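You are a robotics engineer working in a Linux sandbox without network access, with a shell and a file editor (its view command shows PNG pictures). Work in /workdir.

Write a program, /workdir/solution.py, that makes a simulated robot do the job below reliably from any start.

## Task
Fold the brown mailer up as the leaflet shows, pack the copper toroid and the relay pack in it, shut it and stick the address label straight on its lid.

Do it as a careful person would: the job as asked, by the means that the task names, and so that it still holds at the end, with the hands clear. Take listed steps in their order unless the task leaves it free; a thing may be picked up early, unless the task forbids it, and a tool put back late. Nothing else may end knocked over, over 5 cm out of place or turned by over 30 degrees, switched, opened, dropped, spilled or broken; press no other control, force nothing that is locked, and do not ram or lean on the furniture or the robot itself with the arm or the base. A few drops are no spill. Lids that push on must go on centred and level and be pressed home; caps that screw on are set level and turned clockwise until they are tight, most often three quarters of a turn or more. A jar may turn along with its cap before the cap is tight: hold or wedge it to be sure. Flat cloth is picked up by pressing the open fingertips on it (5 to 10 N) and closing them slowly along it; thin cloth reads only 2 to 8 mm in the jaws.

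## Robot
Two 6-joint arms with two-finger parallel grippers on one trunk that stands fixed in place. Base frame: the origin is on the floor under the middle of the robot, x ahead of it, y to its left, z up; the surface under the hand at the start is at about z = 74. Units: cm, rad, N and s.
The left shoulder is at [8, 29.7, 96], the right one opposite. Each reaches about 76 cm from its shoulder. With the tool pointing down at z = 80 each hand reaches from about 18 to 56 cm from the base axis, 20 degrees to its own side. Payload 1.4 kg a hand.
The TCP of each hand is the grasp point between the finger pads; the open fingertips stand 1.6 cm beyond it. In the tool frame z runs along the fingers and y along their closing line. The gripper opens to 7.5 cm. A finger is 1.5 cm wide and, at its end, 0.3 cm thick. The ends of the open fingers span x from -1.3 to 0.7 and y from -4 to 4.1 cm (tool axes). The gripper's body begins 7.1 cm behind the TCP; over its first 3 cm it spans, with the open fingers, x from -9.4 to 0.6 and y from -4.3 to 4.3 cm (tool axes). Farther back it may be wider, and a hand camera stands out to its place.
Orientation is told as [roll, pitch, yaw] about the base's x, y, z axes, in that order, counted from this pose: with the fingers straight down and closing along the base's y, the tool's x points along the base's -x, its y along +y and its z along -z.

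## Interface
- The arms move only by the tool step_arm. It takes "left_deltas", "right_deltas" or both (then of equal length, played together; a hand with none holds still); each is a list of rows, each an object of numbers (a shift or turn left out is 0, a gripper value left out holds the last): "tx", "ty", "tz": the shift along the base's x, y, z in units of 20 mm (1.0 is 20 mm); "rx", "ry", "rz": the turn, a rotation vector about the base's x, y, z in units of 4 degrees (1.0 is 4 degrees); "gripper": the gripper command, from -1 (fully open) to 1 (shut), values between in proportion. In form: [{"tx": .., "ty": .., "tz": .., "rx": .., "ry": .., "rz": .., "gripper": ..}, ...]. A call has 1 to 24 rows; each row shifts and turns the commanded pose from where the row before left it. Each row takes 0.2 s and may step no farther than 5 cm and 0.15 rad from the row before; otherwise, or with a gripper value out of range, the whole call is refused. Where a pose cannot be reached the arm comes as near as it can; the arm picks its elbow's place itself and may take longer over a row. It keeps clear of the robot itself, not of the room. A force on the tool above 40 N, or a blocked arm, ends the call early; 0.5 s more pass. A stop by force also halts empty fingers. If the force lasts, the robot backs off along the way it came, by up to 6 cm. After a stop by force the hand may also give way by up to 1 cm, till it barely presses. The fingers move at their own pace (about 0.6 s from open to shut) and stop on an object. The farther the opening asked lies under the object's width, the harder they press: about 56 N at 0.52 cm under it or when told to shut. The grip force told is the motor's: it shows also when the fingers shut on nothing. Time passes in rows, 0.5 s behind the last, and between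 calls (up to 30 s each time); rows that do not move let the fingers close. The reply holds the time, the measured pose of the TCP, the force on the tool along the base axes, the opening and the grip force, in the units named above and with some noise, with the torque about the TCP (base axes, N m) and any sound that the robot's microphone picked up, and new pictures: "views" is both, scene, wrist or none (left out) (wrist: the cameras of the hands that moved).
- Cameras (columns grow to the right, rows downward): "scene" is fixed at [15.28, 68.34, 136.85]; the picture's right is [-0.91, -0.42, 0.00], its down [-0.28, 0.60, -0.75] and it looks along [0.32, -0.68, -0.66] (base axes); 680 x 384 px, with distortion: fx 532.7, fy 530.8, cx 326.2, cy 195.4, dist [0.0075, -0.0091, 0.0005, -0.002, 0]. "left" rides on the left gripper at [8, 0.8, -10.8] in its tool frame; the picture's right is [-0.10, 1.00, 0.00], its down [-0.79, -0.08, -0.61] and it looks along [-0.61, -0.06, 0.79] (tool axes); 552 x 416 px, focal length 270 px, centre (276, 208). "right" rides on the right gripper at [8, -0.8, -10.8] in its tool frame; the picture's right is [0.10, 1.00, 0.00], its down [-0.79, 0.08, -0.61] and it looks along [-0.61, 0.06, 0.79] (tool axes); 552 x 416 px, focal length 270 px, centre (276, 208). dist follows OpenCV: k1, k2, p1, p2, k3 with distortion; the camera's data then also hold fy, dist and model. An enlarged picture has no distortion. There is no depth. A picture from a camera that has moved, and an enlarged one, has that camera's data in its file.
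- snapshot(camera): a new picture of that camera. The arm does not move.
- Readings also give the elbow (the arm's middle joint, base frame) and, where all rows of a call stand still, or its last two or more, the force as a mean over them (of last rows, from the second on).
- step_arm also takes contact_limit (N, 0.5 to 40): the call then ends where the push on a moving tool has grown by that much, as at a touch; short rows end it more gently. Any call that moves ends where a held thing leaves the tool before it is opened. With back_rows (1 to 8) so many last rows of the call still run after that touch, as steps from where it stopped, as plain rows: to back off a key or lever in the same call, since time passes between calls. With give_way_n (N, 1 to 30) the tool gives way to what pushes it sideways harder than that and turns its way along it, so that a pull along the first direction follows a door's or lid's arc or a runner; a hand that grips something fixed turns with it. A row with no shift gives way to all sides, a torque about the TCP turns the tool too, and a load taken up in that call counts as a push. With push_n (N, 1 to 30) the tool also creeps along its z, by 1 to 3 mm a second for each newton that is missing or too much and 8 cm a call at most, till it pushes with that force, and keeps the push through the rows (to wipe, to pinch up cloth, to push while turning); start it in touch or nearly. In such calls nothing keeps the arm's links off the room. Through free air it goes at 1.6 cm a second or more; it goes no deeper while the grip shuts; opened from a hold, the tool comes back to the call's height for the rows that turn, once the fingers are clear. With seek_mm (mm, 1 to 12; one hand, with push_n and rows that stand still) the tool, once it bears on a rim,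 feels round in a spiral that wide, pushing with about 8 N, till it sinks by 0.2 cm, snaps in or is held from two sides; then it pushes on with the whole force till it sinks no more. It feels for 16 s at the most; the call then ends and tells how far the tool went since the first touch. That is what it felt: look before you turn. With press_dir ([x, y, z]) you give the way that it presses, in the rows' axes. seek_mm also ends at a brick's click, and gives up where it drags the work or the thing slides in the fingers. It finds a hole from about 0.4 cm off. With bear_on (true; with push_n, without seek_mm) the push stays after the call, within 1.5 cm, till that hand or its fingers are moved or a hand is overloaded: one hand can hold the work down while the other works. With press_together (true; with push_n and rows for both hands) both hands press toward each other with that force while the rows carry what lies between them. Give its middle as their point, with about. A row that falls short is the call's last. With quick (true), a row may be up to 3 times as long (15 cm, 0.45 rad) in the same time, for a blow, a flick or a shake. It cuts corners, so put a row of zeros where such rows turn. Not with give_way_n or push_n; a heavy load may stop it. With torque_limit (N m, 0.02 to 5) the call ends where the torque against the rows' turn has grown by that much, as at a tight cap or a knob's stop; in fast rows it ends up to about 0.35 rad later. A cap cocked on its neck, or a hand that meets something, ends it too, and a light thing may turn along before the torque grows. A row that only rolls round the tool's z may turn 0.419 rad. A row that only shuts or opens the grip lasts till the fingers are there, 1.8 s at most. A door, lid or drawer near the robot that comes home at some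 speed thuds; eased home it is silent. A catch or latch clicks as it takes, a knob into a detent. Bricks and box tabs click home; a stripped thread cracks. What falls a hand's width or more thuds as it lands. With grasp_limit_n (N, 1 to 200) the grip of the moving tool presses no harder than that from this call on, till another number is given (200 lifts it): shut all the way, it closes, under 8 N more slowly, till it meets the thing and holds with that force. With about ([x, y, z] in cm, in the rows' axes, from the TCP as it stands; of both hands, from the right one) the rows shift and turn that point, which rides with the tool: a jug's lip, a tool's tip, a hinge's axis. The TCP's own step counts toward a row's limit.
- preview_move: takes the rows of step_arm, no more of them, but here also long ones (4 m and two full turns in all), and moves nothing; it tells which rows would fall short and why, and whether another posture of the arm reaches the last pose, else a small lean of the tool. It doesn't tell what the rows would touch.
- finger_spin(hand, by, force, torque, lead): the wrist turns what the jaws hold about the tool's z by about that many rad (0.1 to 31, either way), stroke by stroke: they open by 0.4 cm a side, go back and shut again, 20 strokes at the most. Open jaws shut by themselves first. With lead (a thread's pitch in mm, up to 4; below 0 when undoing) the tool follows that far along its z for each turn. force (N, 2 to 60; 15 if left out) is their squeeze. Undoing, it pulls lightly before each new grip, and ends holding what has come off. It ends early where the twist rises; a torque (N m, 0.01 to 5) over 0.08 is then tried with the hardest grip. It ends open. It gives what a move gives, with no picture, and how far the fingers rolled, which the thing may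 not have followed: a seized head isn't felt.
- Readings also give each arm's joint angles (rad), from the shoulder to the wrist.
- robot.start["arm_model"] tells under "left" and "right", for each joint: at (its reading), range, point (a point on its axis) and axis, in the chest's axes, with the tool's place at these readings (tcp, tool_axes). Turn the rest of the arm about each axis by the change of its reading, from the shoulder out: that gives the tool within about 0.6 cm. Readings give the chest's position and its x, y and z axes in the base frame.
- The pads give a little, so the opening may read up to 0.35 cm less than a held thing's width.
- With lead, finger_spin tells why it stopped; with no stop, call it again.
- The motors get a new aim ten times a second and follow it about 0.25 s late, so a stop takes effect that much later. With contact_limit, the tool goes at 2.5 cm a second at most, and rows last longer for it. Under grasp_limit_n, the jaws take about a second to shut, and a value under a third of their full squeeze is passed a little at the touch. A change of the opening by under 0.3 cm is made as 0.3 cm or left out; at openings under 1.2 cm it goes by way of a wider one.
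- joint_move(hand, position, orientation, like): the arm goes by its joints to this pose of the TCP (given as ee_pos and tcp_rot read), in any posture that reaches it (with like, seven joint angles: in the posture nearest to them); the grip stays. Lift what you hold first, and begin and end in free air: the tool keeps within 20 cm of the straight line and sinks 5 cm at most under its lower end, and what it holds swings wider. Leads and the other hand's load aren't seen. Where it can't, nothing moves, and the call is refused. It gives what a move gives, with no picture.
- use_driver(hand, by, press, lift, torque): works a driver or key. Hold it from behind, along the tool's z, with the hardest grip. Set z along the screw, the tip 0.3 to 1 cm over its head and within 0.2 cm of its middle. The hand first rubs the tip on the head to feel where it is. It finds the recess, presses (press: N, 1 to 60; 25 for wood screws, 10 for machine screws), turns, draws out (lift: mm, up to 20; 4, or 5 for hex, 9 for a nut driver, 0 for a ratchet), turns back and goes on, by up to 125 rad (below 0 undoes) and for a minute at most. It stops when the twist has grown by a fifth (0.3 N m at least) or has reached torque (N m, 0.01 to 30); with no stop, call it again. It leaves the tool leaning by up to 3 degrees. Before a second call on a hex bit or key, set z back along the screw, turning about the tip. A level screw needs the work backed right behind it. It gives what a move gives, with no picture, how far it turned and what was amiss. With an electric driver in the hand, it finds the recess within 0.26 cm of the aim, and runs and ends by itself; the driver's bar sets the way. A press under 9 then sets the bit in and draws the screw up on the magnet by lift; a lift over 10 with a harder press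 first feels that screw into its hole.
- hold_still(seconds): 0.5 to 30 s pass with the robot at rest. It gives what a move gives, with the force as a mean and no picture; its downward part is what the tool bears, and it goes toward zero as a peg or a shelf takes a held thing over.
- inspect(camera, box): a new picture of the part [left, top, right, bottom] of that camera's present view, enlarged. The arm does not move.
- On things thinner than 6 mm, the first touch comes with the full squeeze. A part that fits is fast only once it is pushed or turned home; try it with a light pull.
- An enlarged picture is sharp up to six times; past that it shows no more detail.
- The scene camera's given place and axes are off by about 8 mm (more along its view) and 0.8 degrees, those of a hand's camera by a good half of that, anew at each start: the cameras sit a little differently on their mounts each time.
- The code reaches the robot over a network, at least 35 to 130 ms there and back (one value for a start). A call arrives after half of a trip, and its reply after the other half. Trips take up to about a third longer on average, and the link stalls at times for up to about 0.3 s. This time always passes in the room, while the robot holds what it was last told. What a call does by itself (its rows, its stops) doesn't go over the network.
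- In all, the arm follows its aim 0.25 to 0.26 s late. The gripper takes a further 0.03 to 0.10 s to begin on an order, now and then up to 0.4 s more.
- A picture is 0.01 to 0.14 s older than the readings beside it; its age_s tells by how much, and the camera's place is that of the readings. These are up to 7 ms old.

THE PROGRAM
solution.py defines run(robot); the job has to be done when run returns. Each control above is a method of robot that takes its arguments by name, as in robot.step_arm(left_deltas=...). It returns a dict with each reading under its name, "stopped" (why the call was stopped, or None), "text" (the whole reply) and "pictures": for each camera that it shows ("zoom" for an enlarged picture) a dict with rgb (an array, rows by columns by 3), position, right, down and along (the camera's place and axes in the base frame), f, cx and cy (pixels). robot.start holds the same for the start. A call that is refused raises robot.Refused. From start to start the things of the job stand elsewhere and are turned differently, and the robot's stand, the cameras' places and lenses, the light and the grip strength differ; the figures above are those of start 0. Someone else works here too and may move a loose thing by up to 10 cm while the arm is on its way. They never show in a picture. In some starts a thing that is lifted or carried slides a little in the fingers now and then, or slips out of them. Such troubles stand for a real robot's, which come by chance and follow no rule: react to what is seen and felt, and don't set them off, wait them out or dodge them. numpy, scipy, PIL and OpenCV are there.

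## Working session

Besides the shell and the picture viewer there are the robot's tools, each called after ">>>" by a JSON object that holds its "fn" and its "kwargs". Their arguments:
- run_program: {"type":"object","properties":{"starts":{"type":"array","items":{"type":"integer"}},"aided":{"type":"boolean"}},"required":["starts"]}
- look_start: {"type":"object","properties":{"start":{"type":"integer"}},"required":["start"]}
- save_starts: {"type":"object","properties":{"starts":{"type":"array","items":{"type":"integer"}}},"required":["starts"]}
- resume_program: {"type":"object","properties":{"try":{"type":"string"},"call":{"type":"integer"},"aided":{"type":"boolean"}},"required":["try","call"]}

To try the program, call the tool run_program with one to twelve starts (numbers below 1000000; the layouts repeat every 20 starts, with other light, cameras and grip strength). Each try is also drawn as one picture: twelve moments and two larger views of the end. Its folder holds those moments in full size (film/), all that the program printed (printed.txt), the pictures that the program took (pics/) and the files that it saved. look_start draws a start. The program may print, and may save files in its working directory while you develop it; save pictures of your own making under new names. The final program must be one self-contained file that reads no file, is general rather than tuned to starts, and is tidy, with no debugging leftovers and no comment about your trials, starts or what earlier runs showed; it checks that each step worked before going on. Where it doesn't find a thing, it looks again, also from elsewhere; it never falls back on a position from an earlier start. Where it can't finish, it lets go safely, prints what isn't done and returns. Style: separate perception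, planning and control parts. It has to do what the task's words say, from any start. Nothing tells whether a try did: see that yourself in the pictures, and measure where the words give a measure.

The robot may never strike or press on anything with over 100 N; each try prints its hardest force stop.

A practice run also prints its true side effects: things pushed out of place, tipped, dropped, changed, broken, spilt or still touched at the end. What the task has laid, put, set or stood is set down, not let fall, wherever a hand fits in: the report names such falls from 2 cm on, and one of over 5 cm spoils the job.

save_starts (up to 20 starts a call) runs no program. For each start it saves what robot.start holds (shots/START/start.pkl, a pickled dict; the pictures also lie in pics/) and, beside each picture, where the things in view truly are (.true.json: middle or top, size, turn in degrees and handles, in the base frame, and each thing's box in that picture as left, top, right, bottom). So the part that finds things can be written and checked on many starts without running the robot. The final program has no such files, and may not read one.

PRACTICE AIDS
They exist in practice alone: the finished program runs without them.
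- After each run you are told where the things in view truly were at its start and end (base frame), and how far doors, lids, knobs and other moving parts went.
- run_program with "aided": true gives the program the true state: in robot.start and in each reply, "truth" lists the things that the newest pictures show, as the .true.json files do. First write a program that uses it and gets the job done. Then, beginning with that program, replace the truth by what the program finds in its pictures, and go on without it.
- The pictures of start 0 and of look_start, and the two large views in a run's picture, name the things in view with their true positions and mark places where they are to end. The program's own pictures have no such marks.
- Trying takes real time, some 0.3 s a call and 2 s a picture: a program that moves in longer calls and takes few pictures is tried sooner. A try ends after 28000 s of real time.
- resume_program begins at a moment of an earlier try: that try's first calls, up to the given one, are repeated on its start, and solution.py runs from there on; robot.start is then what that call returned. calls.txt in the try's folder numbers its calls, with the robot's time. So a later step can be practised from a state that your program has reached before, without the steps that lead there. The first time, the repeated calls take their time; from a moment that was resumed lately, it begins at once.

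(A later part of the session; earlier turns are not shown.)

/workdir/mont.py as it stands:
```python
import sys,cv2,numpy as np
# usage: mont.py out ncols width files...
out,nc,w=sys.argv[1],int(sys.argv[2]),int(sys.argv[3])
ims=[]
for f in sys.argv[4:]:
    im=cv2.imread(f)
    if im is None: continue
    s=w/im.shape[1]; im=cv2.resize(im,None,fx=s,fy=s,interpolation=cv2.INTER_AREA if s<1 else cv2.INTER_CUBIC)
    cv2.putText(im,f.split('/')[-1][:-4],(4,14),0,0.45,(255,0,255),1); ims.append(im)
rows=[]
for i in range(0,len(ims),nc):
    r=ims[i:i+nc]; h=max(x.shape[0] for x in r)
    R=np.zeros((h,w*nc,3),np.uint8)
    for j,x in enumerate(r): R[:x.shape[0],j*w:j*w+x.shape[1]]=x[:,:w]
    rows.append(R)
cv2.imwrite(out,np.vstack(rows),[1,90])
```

```bash
cd /workdir && cat exp/live.py | head -230
```

```text
import pickle,time,os,traceback
np.set_printoptions(precision=2,suppress=True,linewidth=200)
AL=lambda n:n.replace(' wall top',' top').replace(' lid wing',' wing').replace(' wall','').replace(' flap','')
AB=lambda n:''.join(w[0] for w in n.replace('wing','g').split()) if ' ' in n else n
FR=lambda f:None if f is None else np.r_[f[:2,3],deg(yaw_of(f))].round(1)
T0=time.time()
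import builtins
def print(*a,**k):
    with open("out.txt","a") as f: builtins.print(*a,file=f)
class Spy:
    def __init__(s,robot,n=0): s.r=robot; s.n=n; s.start=robot.start; s.Refused=robot.Refused; s.truth={}; s.fresh={}; s.t=0; s.eat(robot.start)
    def eat(s,r):
        s.fresh.update({t['name'].replace('brown mailer ',''):t for t in (r.get('truth') or [])}); s.truth.update(s.fresh); s.t=r.get('time',s.t)
    def __getattr__(s,name):
        def f(**k):
            s.n+=1; r=getattr(s.r,name)(**k)
            if name not in('snapshot','inspect'): s.fresh={}
            s.eat(r)
            if 'left_ee_pos' in r and name!='snapshot':
                open('log.txt','a').write('%d %.1f %s '%(s.n,r['time'],''.join(h[0]+str(len(k[h+'_deltas'])) for h in HANDS if h+'_deltas' in k) or name)+' | '.join('%s w%.2f f%s'%(r[h+'_ee_pos'],r[h+'_grip_width'],r[h+'_wrist_force']) for h in HANDS)+'\n')
            for l in r['text'].split('\n'):
                if name not in('inspect','snapshot') and l.strip() and not l.startswith(('time','left_','right_','chest','truth','picture','stops so far','left joints','right joints')): print('   [%d] %s'%(s.n,l[:110]))
            return r
        return f
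def overlay(belief,p,name,polys=()):
    im=cv2.cvtColor(p.rgb,cv2.COLOR_RGB2BGR).copy(); poses=Model(belief.box,belief.angles).poses
    for c in [apply(t,c[3]) for t,c in zip(poses,PANELS.values())]+list(polys):
        cv2.polylines(im,[np.clip(p.project(c)*16,-1e5,1e5).astype('i4')],True,(0,255,0),1,cv2.LINE_AA,4)
    cv2.imwrite(name+'.jpg',im)
def compare(w,tag):
    fr=w.rig.robot.fresh; T={AL(n):t['now'] for n,t in fr.items() if 'now' in t}; m=fr.get('brown mailer'); A=w.belief.angles; b=FR(w.belief.box)
    s='  %s[%d] box %s'%(tag,w.rig.robot.n,b)
    if m: s+=' err %s%s'%(np.r_[b[:2]-m['centre'][:2],(b[2]-m['yaw']+180)%360-180].round(1),' TILT %s'%m['tilt'] if m['tilt'] else '')
    if T: s+=' '+' '.join('%s=%d/%d%s'%(AB(n),T[n],deg(A[n]),'!!'*int(abs(T[n]-deg(A[n]))>5)) for n in HINGES if n in T and (abs(T[n]-deg(A[n]))>2.5 or (tag=='obs' and abs(T[n])>3 and n not in w.locked)))
    else: s+=' '+' '.join('%s=%d'%(AB(n),deg(A[n])) for n in HINGES if tag=='obs' and abs(A[n])>.05 and n not in w.locked)
    print(s,flush=True)
def keep(w,pics,before,tag,**more):
    n=w.rig.robot.n
    pickle.dump(dict(pics=[{k:v for k,v in p.__dict__.items() if k not in('smooth','warmth','colours')} for p in pics],mean=before.mean,cov=before.cov,truth=dict(w.rig.robot.fresh),**more),open('k%03d_%s.pkl'%(n,tag),'wb'))
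    for p in pics: overlay(w.belief,p,'s%03d_%s_%s'%(n,tag,p.source))
def hook(cls,name):
    def deco(f):
        old=getattr(cls,name); setattr(cls,name,lambda s,*a,**k:f(old,s,*a,**k))
    return deco
PICS=[]; PEEK=set()
@hook(Rig,'picture')
def _(old,s,*a):
    p=old(s,*a); PICS.append(p); return p
@hook(Watcher,'look')
def _(old,s,*hands,**k):
    PICS.clear(); b=s.belief.copy()
    try: old(s,*hands,**k)
    finally: compare(s,'look'); keep(s,PICS,b,'look')
@hook(Watcher,'observe')
def _(old,s,hinges=()):
    PICS.clear(); b=s.belief.copy(); old(s,hinges); compare(s,'obs'); keep(s,PICS,b,'obs',hinges=hinges,locked=set(s.locked))
@hook(Watcher,'survey')
def _(old,s):
    PICS.clear()
    try: old(s)
    finally: keep(s,PICS,s.belief,'survey')
    compare(s,'survey'); print('   edge',s.table.edge,'side',s.table.side,'label',FR(s.label),[(i.name,FR(f)) for i,f in s.places.items()])
@hook(Watcher,'sight_item')
def _(old,s,item,hand):
    PICS.clear(); r=old(s,item,hand); t=s.rig.robot.fresh.get(item.name,{}); print('  item',item.name,r,FR(s.places[item]),t.get('centre'),t.get('yaw')); keep(s,PICS,s.belief,'item'); return r
@hook(Watcher,'contents')
def _(old,s):
    PICS.clear(); r=old(s); fr=s.rig.robot.fresh; print('  contents',[i.name for i in r],[(apply(inv(s.belief.box),fr[i.name]['centre']),fr[i.name]['tilt']) for i in ITEMS if i.name in fr]); keep(s,PICS,s.belief,'contents'); return r
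@hook(Watcher,'sight_label')
def _(old,s,hand,frame,*a,**k):
    PICS.clear(); r=old(s,hand,frame,*a,**k); t=s.rig.robot.fresh.get('address label',{})
    print('  label',hand,None if r is None else np.r_[r[:3,3],deg(yaw_of(r))],t.get('centre'),t.get('yaw'),t.get('tilt')); keep(s,PICS,s.belief,'label',frame=frame)
    for p in PICS: overlay(s.belief,p,'s%03d_label_%s'%(s.rig.robot.n,p.source),[apply(frame if r is None else r,LABEL_HALF*np.array([[1,1,0],[1,-1,0],[-1,-1,0],[-1,1,0]]))])
    return r
def snap(w,tag):
    p=w.close_up('scene',apply(w.belief.box,np.array([(u,v,z) for u in(-16,16) for v in(-9,12) for z in(0,12)])))
    if p is not None: cv2.imwrite('s%03d_%s.jpg'%(w.rig.robot.n,tag.replace(' ','_')),p.rgb[...,::-1])
    return ' '.join('%s=%d'%(AB(AL(n)),t['now']) for n,t in w.rig.robot.fresh.items() if 'now' in t and abs(t['now'])>3 and AL(n) not in w.locked)
BOTH=set()
def note(s,tag,hand,**v):
    if tag in BOTH:
        PICS.clear(); ps=[s.rig.picture(h) for h in HANDS]; keep(s.watcher,ps,s.belief,tag,hand=hand)
    a=s.arms[hand]; B=inv(s.belief.box); r=s.rig.reply
    print('     %s[%d] %s tip %s w %.2f f %s'%(tag,s.rig.robot.n,hand[0],apply(B@a.tool,FINGERTIP).round(1),a.opening,r[hand+'_wrist_force']),' '.join('%s %s'%(k,np.round(x,1)) for k,x in v.items() if k!='label'),snap(s.watcher,tag) if tag in PEEK else '',flush=True)
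Bench.note=note
@hook(Bench,'back_off')
def _(old,s):
    print('     trouble:',snap(s.watcher,'trouble'),[l.name for l in traceback.extract_tb(__import__('sys').exc_info()[2])][1:]); old(s)
@hook(Job,'move')
def _(old,s,goal):
    print('  move',FR(s.belief.box),'->',FR(goal)); old(s,goal)
def save(job,name):
    rig,w=job.rig,job.watcher
    pickle.dump(dict(n=rig.robot.n,start={k:v for k,v in rig.robot.start.items()},mean=job.belief.mean,cov=job.belief.cov,reply={k:v for k,v in rig.reply.items() if k!='pictures'},
      arms={h:{k:v for k,v in a.__dict__.items() if k not in('belief','kinematics')} for h,a in rig.arms.items()},table=w.table.__dict__,places={i.name:f for i,f in w.places.items()},label=w.label,locked=w.locked,
      job={k:v for k,v in job.__dict__.items() if k not in('rig','belief','room','watcher','bench','handling','peel','laying','layout')},layout=job.layout and job.layout.__dict__),open(name,'wb'))
def restore(robot,path):
    st=pickle.load(open(path,'rb')); spy=Spy(robot,st['n']); spy.start=st['start']; job=Job(spy); w=job.watcher
    job.belief.mean,job.belief.cov=st['mean'],st['cov']; job.rig.reply=st['reply']; job.__dict__.update(st['job'])
    if st.get('layout'): job.layout=Layout.__new__(Layout); job.layout.verdicts={}; job.layout.__dict__.update(st['layout'])
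    for h,a in job.rig.arms.items(): a.__dict__.update(st['arms'][h])
    tb=Table.__new__(Table); tb.__dict__.update(st['table']); tb.__dict__.setdefault('side',min(-58,st['label'][1,3]-24)); job.room.things['table']=tb; w.note_label(st['label']); w.locked=st['locked']
    for i in ITEMS:
        if i.name in st['places']: w.note_item(i,st['places'][i.name])
    return job
CMD={h:[] for h in HANDS}
@hook(Arm,'row')
def _(old,s,*a,**k):
    r=old(s,*a,**k); CMD[s.hand].append((s.command,s.width)); return r
@hook(Rig,'send')
def _(old,s,rows,**k):
    try: return old(s,rows,**k)
    finally:
        for h,c in CMD.items():
            if c:
                P=s.room.postures(h,[x[0] for x in c],[x[1] for x in c]); lee=(s.room.BEAM.distance(P.centres)-P.radii).min(-1)
                if lee.min()<1.5 or 'out of reach' in s.reply['text']:
                    pickle.dump((s.robot.n,h,c[:],lee,[l for l in s.reply['text'].split('\n') if 'out of reach' in l]),open('beam.pkl','ab'))
            c.clear()
STOP=[]; CAP=[3000]
@hook(Job,'next_task')
def _(old,s):
    t=old(s); save(s,'cp%03d.pkl'%s.rig.robot.n); print('TASK',t and t[0],'call',s.rig.robot.n,'t %.0f'%s.rig.robot.t,'real %.0f cpu %.0f'%(time.time()-T0,time.process_time()),flush=True)
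    return None if t and (t[0] in STOP or time.time()-T0>CAP[0]) else t
real_run=run
FROM=[None]
def run(robot):
    try:
        if robot.start['time']>1: resume(robot,*FROM)
        else: real_run(Spy(robot))
    except Exception: print('CRASH',traceback.format_exc()[-1500:])
def resume(robot,tr,n,retry=True):
    job=restore(robot,'/workdir/runs/%s/cp%03d.pkl'%(tr,n))
    try: job.work(); print('DONE')
    except Trouble as t: print('Not done:',t); job.bench.back_off()
    job.rig.travel(**{h:rest_pose(h) for h in HANDS})
```

```bash
cd /workdir && ls runs/142_start113 | grep -E "67[0-9]"; ls runs/142_start113/film | head -20; python3 mont.py v/a.jpg 2 800 runs/142_start113/s652_label_left.jpg runs/142_start113/s663_left.jpg runs/142_start113/s67*_label_*.jpg runs/142_start113/s668_obs_right.jpg; sed -n 1,60p runs/142_start113/calls.txt | tail -3 | cut -c1-300; grep -E "^ *65[3-7]\b" runs/142_start113/calls.txt | cut -c1-400
```

```text
k670_look.pkl
k671_label.pkl
s670_look_left.jpg
s671_label_left.jpg
00_0s.png
01_49s.png
02_93s.png
03_151s.png
04_240s.png
05_338s.png
06_527s.png
07_700s.png
08_867s.png
09_1049s.png
10_1228s.png
11_1474s.png
58 94.0 s step_arm
59 95.4 s step_arm
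60 96.7 s step_arm
653 1394.6 s step_arm
654 1395.6 s step_arm
655 1396.7 s step_arm
656 1397.7 s step_arm
657 1400.4 s step_arm
```

View /workdir/v/a.jpg

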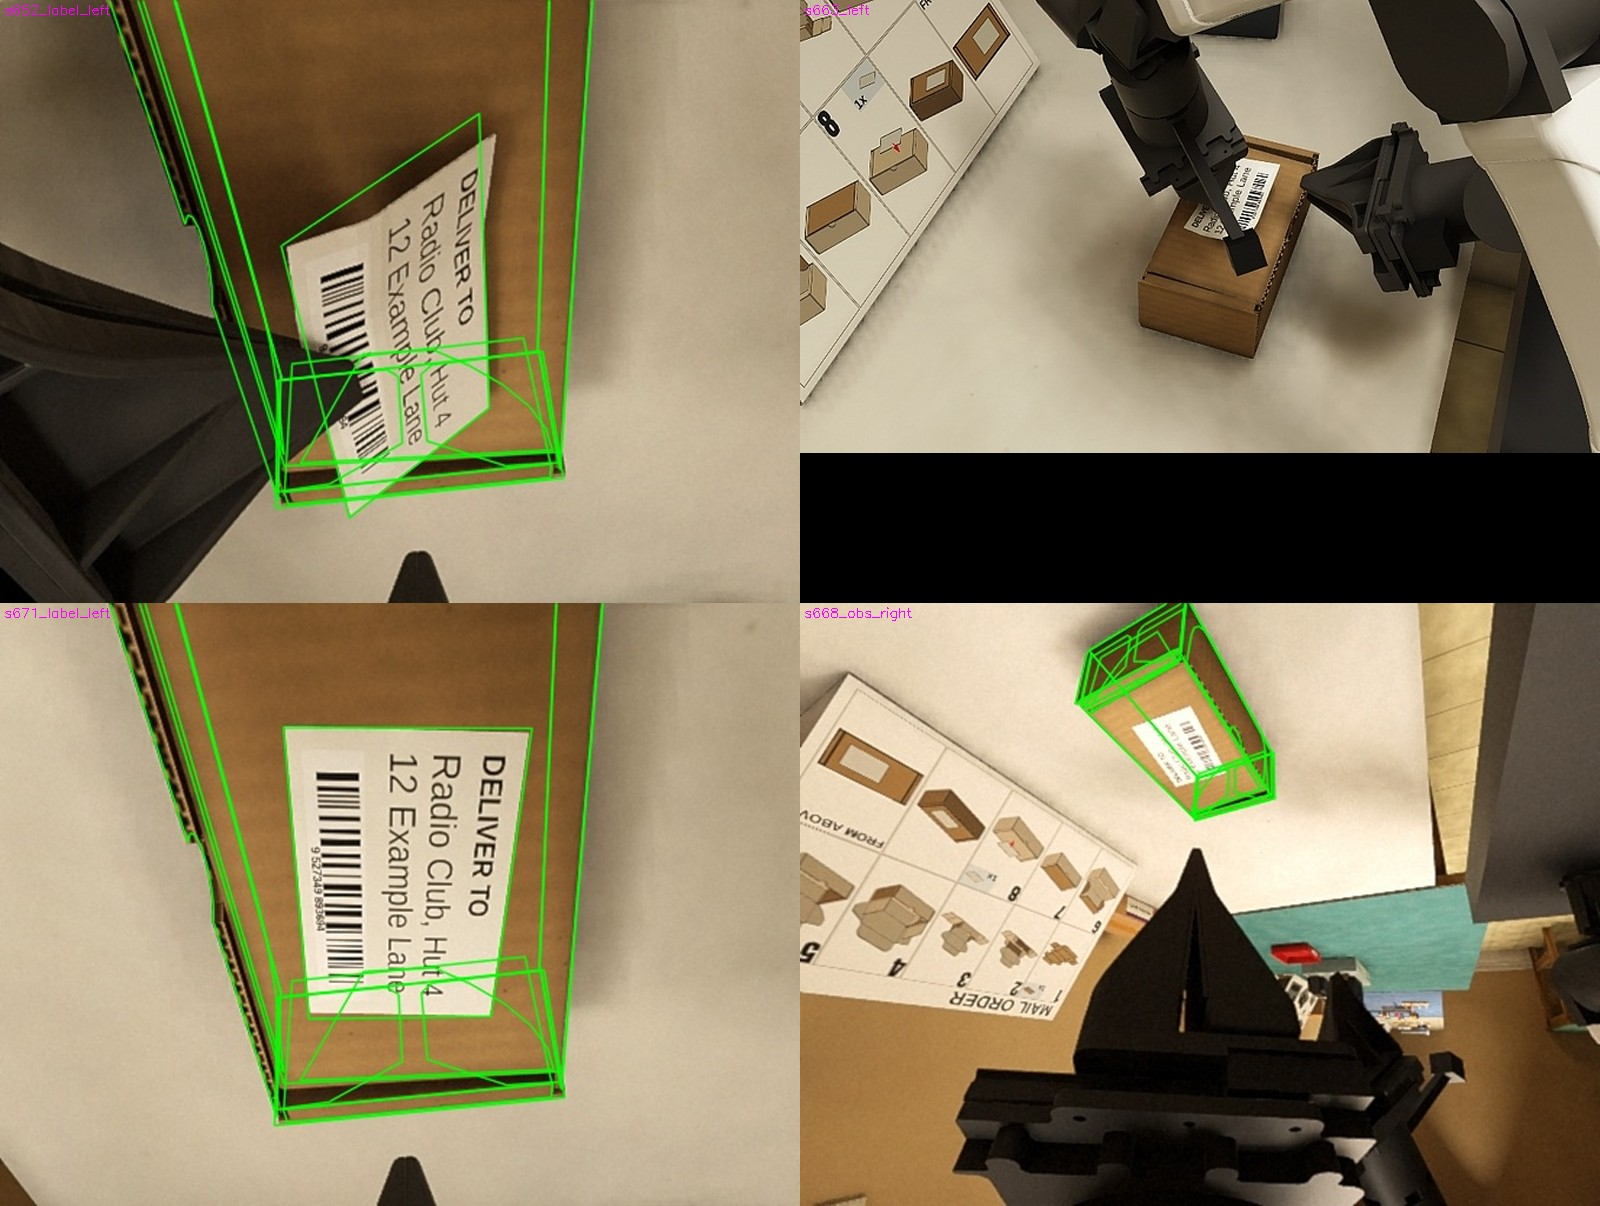

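```bash
cd /workdir && cat build.py; grep -n "note(" src/*.py | grep -v "note_" | cut -c1-190; cat exp/p2.py; sed -n '/^class Slide/,/^def /p' src/37_places.py src/35_strokes.py src/36_pushes.py | head -60; cat all20.txt | head -30; cat vjall.sh
```

```text
import sys,glob
parts=[open(f).read() for f in sorted(glob.glob('src/*.py'))]
parts+=[open(f).read() for f in sys.argv[1:]]
open('solution.py','w').write('\n\n'.join(p.strip('\n')+'\n' for p in parts))
compile(open('solution.py').read(),'solution.py','exec')
src/50_folding.py:29:            self.note("slid", "left", lags=lags[:, :2].ravel(), right=self.rig.reply["right_wrist_force"])
src/50_folding.py:75:        self.note("catch", hand, attempt=attempt, press=press, squeeze=self.rig.reply[hand + "_finger_force"])
src/50_folding.py:82:        self.note("rolled", hand)
src/50_folding.py:113:                self.note("at", hand, angle=part[-1], lag=lag)
src/50_folding.py:146:        self.note("held", holder)
src/50_folding.py:180:        self.note("gripped", hand)
src/50_folding.py:204:        self.note("under", side)
src/50_folding.py:208:        self.note("curled", side)
src/50_folding.py:222:            self.note("light", side)
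src/50_folding.py:226:            self.note("stroked", side)
src/50_folding.py:242:            self.note("wedged", hand)
src/50_folding.py:244:            self.note("led", hand)
src/50_folding.py:246:            self.note("pressed", hand)
src/50_folding.py:263:        self.note("pressed", hand)
src/50_folding.py:279:            self.note("kept", hand, lag=lag, more=more)
src/50_folding.py:291:        self.note("tilted", hand)
src/50_folding.py:300:        self.note("handed", holder)
src/50_folding.py:326:            self.note("at", hand, angles=np.array(list(b.angles.values())), lag=lag, more=more)
src/50_folding.py:335:        self.note("pushed", hand)
src/50_folding.py:360:    def note(self, *_, **__):
src/55_things.py:57:        self.bench.note("taken", hand)
src/55_things.py:73:        self.bench.note("set down", hand)
src/55_things.py:120:            self.bench.note("pinched", hand, label=label)
src/55_things.py:133:        self.bench.note("twisted", hand, label=label)
src/55_things.py:135:        self.bench.note("tested", hand, label=label)
src/55_things.py:151:            self.bench.note("hovering", hand, turn=deg(turn))
src/55_things.py:163:        self.bench.note("laid", hand)
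src/55_things.py:172:        self.bench.note("left", hand)
PEEK|={'pressed','left','rolled','pinched','curled','tilted','under','handed','led','wedged'}
Job.MOST_TRIES=5
CAP[0]=2500
class Slide:
    """Slides the mailer along as much of a path as both hands can, with their shut fingertips pressed on the card:
    on flat panels, on the shut lid, or else against the two side walls."""

    PRESS, DRAG = 7.0, 0.27  # N; and the share of that which it takes to move the card
    SPOTS = [(side * u, v) for side in (-1, 1) for u, v in
             ((17.8, 0), (11.6, 0), (6.5, -2.5), (6.5, 2.5), (6, -7.4), (6, 7.4), (5.5, 12.4), (5.5, 16.6), (3.5, 21.3))]
    # Degrees by which a wrist leans toward its own side and toward the robot, and by which its camera is turned to that side.
    LEANS = [(*lean, turn) for lean in ((6, 0), (14, 6), (10, -12), (24, 8), (10, 20), (22, 22), (34, 12)) for turn in (45, 0, 90)]
    WALL_LEANS = [(side, back, turn) for side, turn in ((36, 0), (44, 0), (53, 90)) for back in (6, -12, 24, 38)]

    def __init__(self, room, path, angles):
        path, card, self.leans = path[:20], standing_card(path[0], [angles]), self.LEANS
        if angles["lid"] > rad(80):
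            spots, normals, card = [(u, 0, HEIGHT + CARD) for u in (-6.3, 6.3)], [Z, Z], None
        elif min(angles[side + " inner"] for side in SIDES) > rad(60):
            spots, normals, self.leans = [(s * HALF_LENGTH, -1.2, 3) for s in (-1, 1)], [-X, X], self.WALL_LEANS
        else:
            spots = [(*spot, CARD) for spot in self.SPOTS if lies_flat(spot, angles)]
            normals = [Z] * len(spots)
        spots, normals = np.array(spots), np.stack([np.array(normals) @ frame[:3, :3].T for frame in path], 1)
        tracks = np.stack([apply(frame, spots) for frame in path], 1)
        merit = lambda a, b, count: count + 0.08 * min(np.linalg.norm(spots[a.spot] - spots[b.spot]), 24) - 0.06 * (a.lean + b.lean)
        pairs = [(a, b) for a, b in itertools.product(*[self.ways(room, hand, tracks, normals[:, 0], card) for hand in HANDS])
                 if np.linalg.norm(spots[a.spot] - spots[b.spot]) > 10]
        best, bound = (-np.inf, None, 0), lambda pair: merit(*pair, min(way.count for way in pair))
        for a, b in sorted(pairs, key=bound, reverse=True)[:150]:
            if bound((a, b)) <= best[0]:
                break
            count = min(a.count, b.count)
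            count = np.sum(np.minimum.accumulate(clearance(a.centres[:count], b.centres[:count], a.radii)) > ARM_GAP + 1.5)
            if count > 1 and merit(a, b, count) > best[0]:
                best = (merit(a, b, count), (a, b), count)
        if best[1] is None:
            raise Trouble("no room to slide the mailer")
        self.path = path[:best[2]]
        self.tools = {hand: way.tools[:best[2]] for hand, way in zip(HANDS, best[1])}
        self.normals = {hand: normals[way.spot, :best[2]] for hand, way in zip(HANDS, best[1])}

    def force(self, hand, index, way):
        """A hand's force at a moment of the path, when it is to go a way."""
        normal = self.normals[hand][index]
        return self.PRESS * (self.DRAG * normal[2] * way / max(np.linalg.norm(way), 0.5) - normal)

    def ways(self, room, hand, tracks, normals, card):
        """For each spot's track, the poses of a hand that follow it farthest."""
        shifts = lambda points: np.pad(points[..., None], [(0, 0)] * (points.ndim - 1) + [(0, 1), (3, 0)])
        tools = np.array([Press(leaning_axes(-SIDES[hand] * Y, -X, *lean), np.zeros(3)).tool for lean in self.leans])
        tools = tools[None, :, None] + shifts(tracks[:, None])
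        postures = room.postures(hand, tools)
        spare = np.minimum(room.leeway(hand, postures), room.body_leeway(hand, postures) - 1.5 - room.caution)
        spare = np.minimum(spare, tracks[:, None, :, 0] - room.things["table"].edge - 1)
        spare[..., 0] = np.minimum(spare[..., 0], room.leeway(hand, room.postures(hand, tools[:, :, 0] + shifts(3 * normals[:, None])), card))
        if self.leans is self.WALL_LEANS:
            spare[..., 0] = np.minimum(spare[..., 0], room.leeway(hand, room.postures(hand, tools[:, :, 0]), card[card[:, 2] > TABLE_Z + HEIGHT]) + 0.6)
        spare[..., 1:][np.abs(np.diff(postures.q, axis=2)).max(-1) > 1] = 0
        counts = np.sum(np.minimum.accumulate(spare, 2) > 1.2, 2)
        slants = np.array([math.hypot(*lean[:2]) for lean in self.leans])
        return [types.SimpleNamespace(spot=spot, count=counts[spot, k], lean=slants[k], tools=tools[spot, k],
                                      centres=postures.centres[spot, k], radii=postures.radii)
139_start160 139_start161 139_start162 139_start163 139_start164 139_start165 139_start166 135_start127 139_start168 139_start169 139_start170 135_start131 139_start172 135_start133 135_start154 135_start135 130_start76 135_start137 130_start78 139_start179# usage: vjall.sh [tries...]
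T="$@"; [ -z "$T" ] && T=$(cat all20.txt)
export OMP_NUM_THREADS=1 OPENBLAS_NUM_THREADS=1
echo $T | tr ' ' '\n' | xargs -P 2 -n 1 python3 vj.py 2>&1 | cut -c1-330
```

```bash
cd /workdir && cat src/50_folding.py
```

```text
# ---------------------------------------------------------------- control: working on the card


class Bench:
    """Both hands at work on the mailer."""

    def __init__(self, rig, watcher):
        self.rig, self.belief, self.room, self.arms = rig, rig.belief, rig.room, rig.arms
        self.watcher, self.holding = watcher, rig.belief.holding

    def play(self, frame, options=None, **paths):
        self.rig.play({hand: [step.within(frame) for step in path] for hand, path in paths.items()}, **options or {})

    def slide(self, plan):
        """Slides the mailer along a path under the fingertips, or between them."""
        off = lambda hand, k, distance: pose(plan.normals[hand][k] * distance) @ plan.tools[hand][k]
        step = lambda hand, k, share=1.0, way=np.zeros(3), more=0.0: Step(plan.tools[hand][k], force=share * plan.force(hand, k, way) + more)
        tips = lambda: np.array([apply(self.arms[hand].tool, FINGERTIP) for hand in HANDS]) * [1, 1, 0]
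        self.rig.travel(dict.fromkeys(HANDS, 0), **{hand: off(hand, 0, 3) for hand in HANDS})
        self.rig.settle(*HANDS, within=0.25, tries=2)
        self.watcher.look(*HANDS)
        self.rig.play({hand: [Step(off(hand, 0, distance)) for distance in (2, 1.1, 0.5, 0.15)]
                       + [step(hand, 0, share) for share in (0.3, 0.65, 1, 1)] for hand in HANDS})
        held, more = apply(inv(self.belief.box), tips()), np.zeros((2, 3))
        self.rig.play({hand: [step(hand, k + 1, way=way) for k, way in enumerate(np.diff(tools[:, :3, 3], axis=0))]
                       for hand, tools in plan.tools.items()})
        for _ in range(3):
            lags = apply(plan.path[-1], held) - tips()
            self.note("slid", "left", lags=lags[:, :2].ravel(), right=self.rig.reply["right_wrist_force"])
            if np.linalg.norm(lags, axis=1).max() < 0.6:
                break
            more = more * (np.sum(more * lags, 1, keepdims=True) > 0) + np.clip(lags, -0.8, 0.8)
            self.rig.play({hand: [step(hand, -1, way=lag, more=extra)] * 2 for hand, lag, extra in zip(HANDS, lags, more)})
        (u, v, _), (x, y, _) = held[1] - held[0], np.diff(tips(), axis=0)[0]
        turn = math.atan2(y, x) - math.atan2(v, u)
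        self.belief.put(level(*(tips().mean(0) - rot(Z * turn) @ held.mean(0))[:2], turn), 0.8, 4)
        self.rig.play({hand: [step(hand, -1, share) for share in (0.55, 0)] + [Step(off(hand, -1, distance)) for distance in (0.5, 1.5, 3)]
                       for hand in HANDS})

    def carry(self, plan):
        """Slides the mailer along a path by its front wall."""
        hand, grip = plan.hand, plan.grip
        self.take_hold(hand, grip, **{OTHER[hand]: rest_pose(OTHER[hand])})
        self.rig.play({hand: [Step(frame @ grip.tool) for frame in plan.path[1:]]})
        self.rig.settle(hand, within=0.2, tries=2)
        self.belief.put(plan.path[-1], 0.6, 3)
        self.holding[hand] = (plan.path[-1], grip)
        self.release(hand)

    def tip(self, hand, frame, own=(0, 0, TIP)):
        """Where a point of the tool is, in the mailer's frame."""
        return apply(inv(frame) @ self.arms[hand].tool, own)

    def stand_on(self, hand, frame, start, at, press):
        """Touches down gently; returns the press to ask for so that the force read comes to the wanted one."""
        gentle = press - 7
        self.play(frame, **{hand: touch_down(start, gentle, at)})
        return float(np.clip(press + gentle - self.rig.reply[hand + "_wrist_force"][2], gentle, press + 2))

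    def pinch(self, plan, attempt):
        """Shuts the fingers of one hand on a panel's edge, from try to try a little differently, and raises it."""
        hand, name, other = plan.hand, plan.edge.name, OTHER[plan.hand]
        self.rig.travel({hand: OPEN}, **{hand: self.belief.box @ raised(plan.start(), 3.5), other: rest_pose(other)})
        self.watcher.look(hand)
        frame, angle = self.belief.box, self.belief.angles[name] * (self.belief.angles[name] > rad(4))
        start, at = plan.start(angle, attempt), plan.standing if angle else plan.middle
        self.rig.go(speed=1, **{hand: frame @ raised(start, 0.7 + plan.edge.length * math.sin(angle))})
        self.rig.settle(hand, within=0.1)
        if angle:
            self.rig.go(speed=0.5, **{hand: frame @ raised(start, 0.7)})
        press = self.stand_on(hand, frame, start, at, plan.TRIES[attempt % len(plan.TRIES)][2])
        self.play(frame, plan.SQUEEZE, **{hand: [Step(start, 6.0, -Z * press, at)] * 5})
        path = plan.rolling(start, plan.FIRST_ROLL * np.arange(1, 5) / 4, press + 2)
        self.play(frame, plan.SQUEEZE, **{hand: path})
        self.note("catch", hand, attempt=attempt, press=press, squeeze=self.rig.reply[hand + "_finger_force"])
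        if self.arms[hand].opening < plan.WIDTH + 0.4 or self.rig.reply[hand + "_finger_force"] < 4:
            self.open_pinch(hand, frame, path[-1])
            raise Trouble("the fingers did not catch the edge")
        path = plan.rolling(start, np.r_[plan.FIRST_ROLL, np.linspace(plan.FIRST_ROLL, plan.roll, 9)], press + 2)
        self.play(frame, plan.SQUEEZE, **{hand: path})
        self.rig.wait(10)
        self.note("rolled", hand)
        self.open_pinch(hand, frame, path[-1])
        self.belief.expect(name, deg(angle) + 11, 8)

    def open_pinch(self, hand, frame, last):
        self.play(frame, **{hand: [Step(last.target, width, last.force * share, last.at)
                                   for width, share in ((last.width, 0.6), (OPEN, 0.5), (OPEN, 0.4), (OPEN, 0))]})
        self.play(frame, dict(grasp_limit_n=200), **{hand: [Step(raised(last.target, z)) for z in (0.5, 1.5, 3)]})
        self.belief.nudged(0.5, 2)

    def fold_over(self, plan, end=143, dwell=8):
        """Pushes a raised panel over to an angle, so that its crease takes a set."""
        hand, holder, edge, frame = plan.hand, OTHER[plan.hand], plan.edge, self.belief.box
        start = self.belief.angles[edge.name]
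        depth = min(plan.DEPTH, edge.length * math.sin(start) - 0.3)
        self.rig.travel(dict.fromkeys(HANDS, 0), **{hand: frame @ plan.tool(start, -1.5, 1.0), holder: frame @ plan.hold.approach})
        path = [Step(plan.tool(start, depth * k, beyond)) for k, beyond in ((0, 0.9), (1, 0.9), (1, 0.7), (1, 0.4), (1, 0.1))]
        path += [Step(plan.tool(start, depth), force=-edge.out * push) for push in (1.5, 3)]
        self.play(frame, **{hand: path, holder: plan.hold.taking()})
        self.holding[holder] = (frame, plan.hold)
        angles = np.r_[np.arange(deg(start) + 5, 55, 5), np.arange(max(60, deg(start) + 5), end, 9), end]
        extra = 0.0
        for part in np.split(angles, np.searchsorted(angles, [65, 100, 130])):
            path = [Step(plan.tool(rad(a), np.interp(a, [45, 85], [depth, plan.DEPTH])),
                         force=edge.direction(rad(a + 90)) * edge.moment / (edge.length - plan.DEPTH)
                         - edge.out * (np.interp(a, [30, 70], [3, 0]) + extra * math.sin(rad(a))) - Z * np.interp(a, [140, 175], [0, 5]))
                    for a in part]
            if path:
                self.play(frame, **{hand: path})
                lag = self.tip(hand, frame, plan.corner) - apply(path[-1].target, plan.corner)
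                extra += 1.5 * (lag @ edge.out) * (part[-1] > 80)
                self.note("at", hand, angle=part[-1], lag=lag)
        self.rig.wait(dwell)
        path = [Step(plan.tool(rad(a), plan.DEPTH)) for a in np.arange(end - 14, 75, -14)]
        self.play(frame, **{hand: path + [Step(pose(edge.out * 0.5 * k + Z * 0.9 * k) @ path[-1].target) for k in (1, 2, 3)]})
        self.belief.nudged(0.2, 1)
        self.belief.expect(edge.name, 0.56 * end, 7)

    def take_hold(self, holder, hold, widths=None, hinges=(), **goals):
        """Brings the holding hand to its hold, unless it is there already; the other hand goes to its goal.
        The named hinges are measured on the way."""
        widths = dict(widths or {})
        there = holder in self.holding and gap(self.holding[holder][1].tool, hold.tool)[0] < 0.1
        self.release(*goals, *[] if there else [holder])
        if not there:
            widths[holder], goals[holder] = hold.width, self.belief.box @ hold.approach
        if goals:
            self.rig.travel(widths, **goals)
        if not there:
            self.rig.settle(holder, within=0.15, tries=2)
            self.watcher.look(holder, hinges=hinges)
            self.take_down(holder, hold)
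        if OTHER[holder] in widths:
            self.rig.settle(OTHER[holder], within=0.25, tries=2)
            self.watcher.look(OTHER[holder])

    def take_down(self, holder, hold):
        """Takes the holding hand from its approach to its hold."""
        self.holding[holder] = (self.belief.box, hold)
        self.play(self.belief.box, **{holder: hold.taking()})
        self.belief.nudged(0.2, 1.5)
        if isinstance(hold, FrontStop):
            self.rig.settle(holder, within=0.15)
            self.belief.nudged(0.4, 1.5)
        self.note("held", holder)
        if isinstance(hold, Grip) and self.arms[holder].opening < 0.1:
            raise Trouble(f"the holding hand missed the {hold.touched[0]}")
        if isinstance(hold, FrontGrip):
            self.belief.expect("front", 89, 2)

    def release(self, *hands):
        """Takes these hands off the mailer, if they hold it."""
        held = {hand: self.holding.pop(hand) for hand in hands if hand in self.holding}
        for part in (lambda hold: hold.loosening(), lambda hold: hold.leaving()):
            paths = {hand: [step.within(frame) for step in part(hold)] for hand, (frame, hold) in held.items() if part(hold)}
            if paths:
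                self.rig.withdraw(paths)
        for _, hold in held.values():
            if isinstance(hold, FrontGrip) and not self.watcher.locked:
                self.belief.expect("front", deg(hold.wall), 4)

    def reach_in(self, plan):
        first = plan.stages[0]
        self.play(self.belief.box, **{plan.hand: [Step(plan.drawn_back(first, share)) for share in (0.75, 0.5, 0.3, 0.15, 0, 0)]})

    def push(self, plan, dwell=0):
        first = plan.stages[0]
        self.take_hold(OTHER[plan.hand], plan.hold, {plan.hand: first.width}, **{plan.hand: self.belief.box @ plan.drawn_back(first)})
        self.reach_in(plan)
        self.sweep(plan)
        self.come_back(plan, plan.stages[-1], dwell)

    def swing(self, plan, dwell):
        """Creases a panel by gripping it and turning it about its hinge."""
        hand, (first, gripped) = plan.hand, plan.stages[:2]
        self.take_hold(OTHER[hand], plan.hold, {hand: first.width}, **{hand: self.belief.box @ plan.drawn_back(first)})
        self.reach_in(plan)
        self.play(self.belief.box, **{hand: [plan.step(gripped)] * 4})
        self.note("gripped", hand)
        if self.arms[hand].opening < 0.1:
            raise Trouble(f"the fingers missed the {plan.panel}")
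        try:
            self.sweep(plan, 1, feedback=plan.panel in WINGS)
        except Trouble:
            self.come_back(plan, plan.nearest_stage(inv(self.belief.box) @ self.arms[hand].tool))
            raise
        self.come_back(plan, plan.stages[-1], dwell)
        self.release(OTHER[hand])
        self.belief.nudged(0.5, 2)

    def roll(self, plan):
        """Raises a side wall, rolls its strip over the ears and presses the tab home."""
        side, holder, s = plan.hand, OTHER[plan.hand], SIDES[plan.hand]
        axes = plan.stages[0].axes
        under = lambda out, height=0.0: placed(axes, vec(s * (19.2 + out), -2.6, 0.9 + height), tip_corner(axes, -Z))
        self.take_hold(holder, plan.hold, {side: 0}, **{side: self.belief.box @ under(3.5, 2)})
        frame, grip = self.belief.box, self.holding[holder][1]
        own = lambda steps: [step.within(inv(frame) @ self.holding[holder][0]) for step in steps]
        self.play(frame, **{holder: own(grip.rocking((1.5, 3.5, 5.5, 7.5, 9, 9))),
                            side: [Step(under(3.5, height)) for height in (1.5, 1, 0.6, 0.3, 0.1, 0)]})
        self.rig.settle(*HANDS, within=0.15, tries=2)
        self.play(frame, **{side: [Step(under(out)) for out in (2.6, 1.7, 0.8, 0)]})
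        self.note("under", side)
        self.play(frame, **{holder: own(grip.rocking((7.5, 5.5, 3.5, 1.5, 0)) + [Step(grip.tool, force=grip.force)]),
                            side: [plan.step(stage) for stage in plan.between(*plan.stages[:2], 0.7)]})
        self.sweep(plan, 1, feedback=False)
        self.note("curled", side)
        self.belief.nudged(0.4, 1.5)
        self.seat_tab(side, frame, plan.stages[-1].axes)
        for part in ("outer", "top", "inner", "front ear", "back ear"):
            self.belief.expect(f"{side} {part}", 89.5, 1)
            self.watcher.locked.add(f"{side} {part}")
        self.belief.expect("front", 88, 3)

    def seat_tab(self, side, frame, axes):
        """Squeezes a rolled wall and strokes it downward until its tab clicks."""
        astride, clicks = lambda z: placed(axes, vec(SIDES[side] * 8.4, 0, z), (0, 0, TIP)), self.rig.clicks
        self.play(frame, **{side: [Step(astride(1.6), 1.7)] * 2 + [Step(astride(1.9), 0)] * 4})
        for squeeze in (6, 7.5, 10, 12):
            self.play(frame, dict(grasp_limit_n=squeeze), **{side: [Step(astride(1.9), 0)] * 6})
            self.note("light", side)
            if self.arms[side].opening < 0.6:
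                break
            self.play(frame, **{side: [Step(astride(z), 0, -Z * squeeze * k) for z, k in ((1.6, 0.3), (1.3, 0.6), (1, 0.9), (0.7, 1.2), (0.7, 1.2))]})
            self.note("stroked", side)
            self.play(frame, dict(grasp_limit_n=200), **{side: [Step(astride(1.2), 0)] + [Step(astride(1.2), 1.6)] * 3})
            if self.rig.clicks > clicks:
                break
            self.play(frame, **{side: [Step(astride(1.9), 1.6)] * 2 + [Step(astride(1.9), 0)] * 4})
        self.rig.withdraw({side: [Step(frame @ astride(1.4) @ pose(-Z * back), 3) for back in (0, 0, 1, 3, 5, 7)]}, grasp_limit_n=200)
        if self.rig.clicks == clicks:
            raise Trouble(f"the {side} wall's tab did not click")

    def shut(self, plan):
        """Leads the creased tuck in behind the front wall and presses the lid down."""
        hand, holder = plan.hand, OTHER[plan.hand]
        self.take_hold(holder, plan.hold, {hand: plan.WIDE}, **{hand: self.belief.box @ plan.approach})
        frame = self.belief.box
        try:
            self.play(frame, **{hand: plan.bending})
            self.note("wedged", hand)
            self.keep_to(hand, frame, plan.leading)
            self.note("led", hand)
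            self.play(frame, **{hand: plan.pressing})
            self.note("pressed", hand)
            if self.tip(hand, frame, plan.pressing[-1].at)[2] > HEIGHT + 0.45:
                raise Trouble("the lid did not go down")
            self.rig.wait(30)
            for name in ("lid", "tuck", *WINGS):
                self.belief.expect(name, 90, 3)
        finally:
            self.belief.nudged(0.5, 2)
            last = self.arms[hand].goal
            self.rig.withdraw({hand: [Step(last, force=-Z * press) for press in (4, 0)] + [Step(raised(last, z), OPEN) for z in (0.5, 1.5, 3)]})
            self.rig.rise(hand, TABLE_Z + 19)

    def press_lid(self, hand, hold):
        """Holds the lid down until its crease has taken a set."""
        self.rig.travel({hand: 0}, **{hand: self.belief.box @ raised(hold.tool, 4.5), OTHER[hand]: rest_pose(OTHER[hand])})
        self.play(self.belief.box, **{hand: [Step(raised(hold.tool, z), force=-Z * 3) for z in (3.5, 2.7, 2, 1.5)] + hold.taking()})
        self.rig.wait(30)
        self.note("pressed", hand)
        self.play(self.belief.box, **{hand: hold.leaving()})
        self.belief.expect("lid", 87, 4)

    def keep_to(self, hand, frame, path):
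        """Plays a path bit by bit, pushing the harder the farther the fingers trail it."""
        more, way = np.zeros(3), unit(apply(path[-1].target, path[-1].at) - apply(path[0].target, path[0].at))
        for first in range(0, len(path), 2):
            part = path[first:first + 2]
            for _ in range(4):
                self.play(frame, **{hand: [Step(step.target, step.width, step.force + more, step.at) for step in part]})
                part = part[-1:]
                lag = apply(part[0].target, part[0].at) - self.tip(hand, frame, part[0].at)
                more = more + Push.GAIN * lag
                if np.linalg.norm(lag) < 0.25:
                    break
            self.note("kept", hand, lag=lag, more=more)
            if lag @ way > 0.9:
                raise Trouble("something is in the hand's way")

    def tilt_base(self, plan):
        """Creases the flat back wall so far that a finger gets under the tuck, and lifts it over; one hand always holds the base."""
        hand, holder = plan.hand, OTHER[plan.hand]
        self.take_hold(hand, plan.grip, {holder: 0}, **{holder: self.belief.box @ plan.hold.approach})
        frame, grip = self.holding[hand]
        self.take_down(holder, plan.hold)
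        self.play(frame, **{hand: grip.lifting(np.linspace(0, plan.tilt, 14)[1:])})
        self.rig.wait(8)
        self.note("tilted", hand)
        if self.arms[hand].opening < 0.1:
            raise Trouble("the front wall slipped from the fingers")
        self.play(frame, **{hand: grip.lifting(np.linspace(plan.tilt, 24, 7)[1:])})
        self.release(holder)
        self.play(frame, **{hand: plan.lowering + [Step(grip.tool, force=grip.force)] * 2})
        self.belief.expect("back", plan.SET, 6)
        self.belief.nudged(0.4, 2)
        self.take_hold(holder, plan.push.hold, hinges=["back"])
        self.note("handed", holder)
        if self.belief.angles["back"] < rad(15):
            raise Trouble("the back wall has not risen")
        self.push(plan.push_at(self.room, self.belief.box, self.belief.angles))

    def act(self, plan, stages, more=np.zeros(3), then=()):
        """Takes the working hand through these stages of a push, and the holding hand along if it has to tilt the mailer."""
        paths = {plan.hand: [step.within(self.belief.box) for step in [plan.step(stage, more) for stage in stages] + list(then)]}
        if "tilt" in stages[0].angles:
            frame, grip = self.holding[OTHER[plan.hand]]
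            paths[OTHER[plan.hand]] = [step.within(frame) for step in grip.lifting([stage.angles["tilt"] for stage in stages])]
        self.rig.play(paths)

    def sweep(self, plan, first=0, feedback=True):
        """Carries out a push from one of its stages on; the holding hand stays down."""
        hand, frame = plan.hand, self.belief.box
        more = np.zeros(3)
        for a, b in zip(plan.stages[first:], plan.stages[first + 1:]):
            stages = plan.between(a, b)
            for _ in range(1 + plan.CORRECTIONS):
                self.act(plan, stages, more)
                lag = apply(plan.step(b).target, plan.tip(b)) - self.tip(hand, frame, plan.tip(b))
                more, stages = more + plan.GAIN * feedback * lag, [b]
                more *= min(1.0, 5 / (np.linalg.norm(more) + 1e-9))
                if (abs(lag @ plan.normal(b)) < 0.45 and np.linalg.norm(lag) < 0.8) or not feedback:
                    break
            self.note("at", hand, angles=np.array(list(b.angles.values())), lag=lag, more=more)
            if feedback and np.linalg.norm(lag) > 2:
                raise Trouble(f"the finger slipped on the {plan.panel}")

    def come_back(self, plan, stage, dwell=0):
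        """Lets the crease take its set, and follows the panel back from a stage."""
        hand, frame = plan.hand, self.belief.box
        if dwell:
            self.rig.wait(dwell)
        self.note("pushed", hand)
        stages = [stage] + plan.returns
        self.act(plan, [stage for a, b in zip(stages, stages[1:]) for stage in plan.between(a, b, 2.0)])
        self.play(frame, **{hand: [Step(plan.drawn_back(stages[-1], share)) for share in (0, 0.2, 0.5, 1)]})
        self.belief.nudged(0.2, 1)
        for name, angle in stages[-1].angles.items():
            if name in HINGES and abs(rad(angle) - self.belief.angles[name]) > rad(3):
                self.belief.expect(name, angle, 8)

    def back_off(self):
        """After trouble: lets go of whatever the hands hold or press on, and draws them back."""
        card = cKDTree(apply(self.belief.box, mailer_points(self.belief.angles)))
        for hand in sorted(HANDS, key=lambda hand: hand in self.holding):
            arm = self.arms[hand]
            try:
                if hand in self.holding:
                    self.release(hand)
                elif card.query(apply(arm.tool, FINGERTIP))[0] < 3 or apply(arm.tool, FINGERTIP)[2] < TABLE_Z + 3:
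                    width = min(max(arm.opening + 1.5, 2.5), OPEN)
                    self.rig.play({hand: [Step(arm.tool @ pose(-Z * back), width) for back in (0, 0.3, 1, 2.5, 4, 5.5)]}, grasp_limit_n=200)
                self.rig.grip(hand, arm.width)
            except Trouble:
                self.rig.reset_command(hand)
        self.belief.nudged(0.8, 4)

    def note(self, *_, **__):
        pass
```

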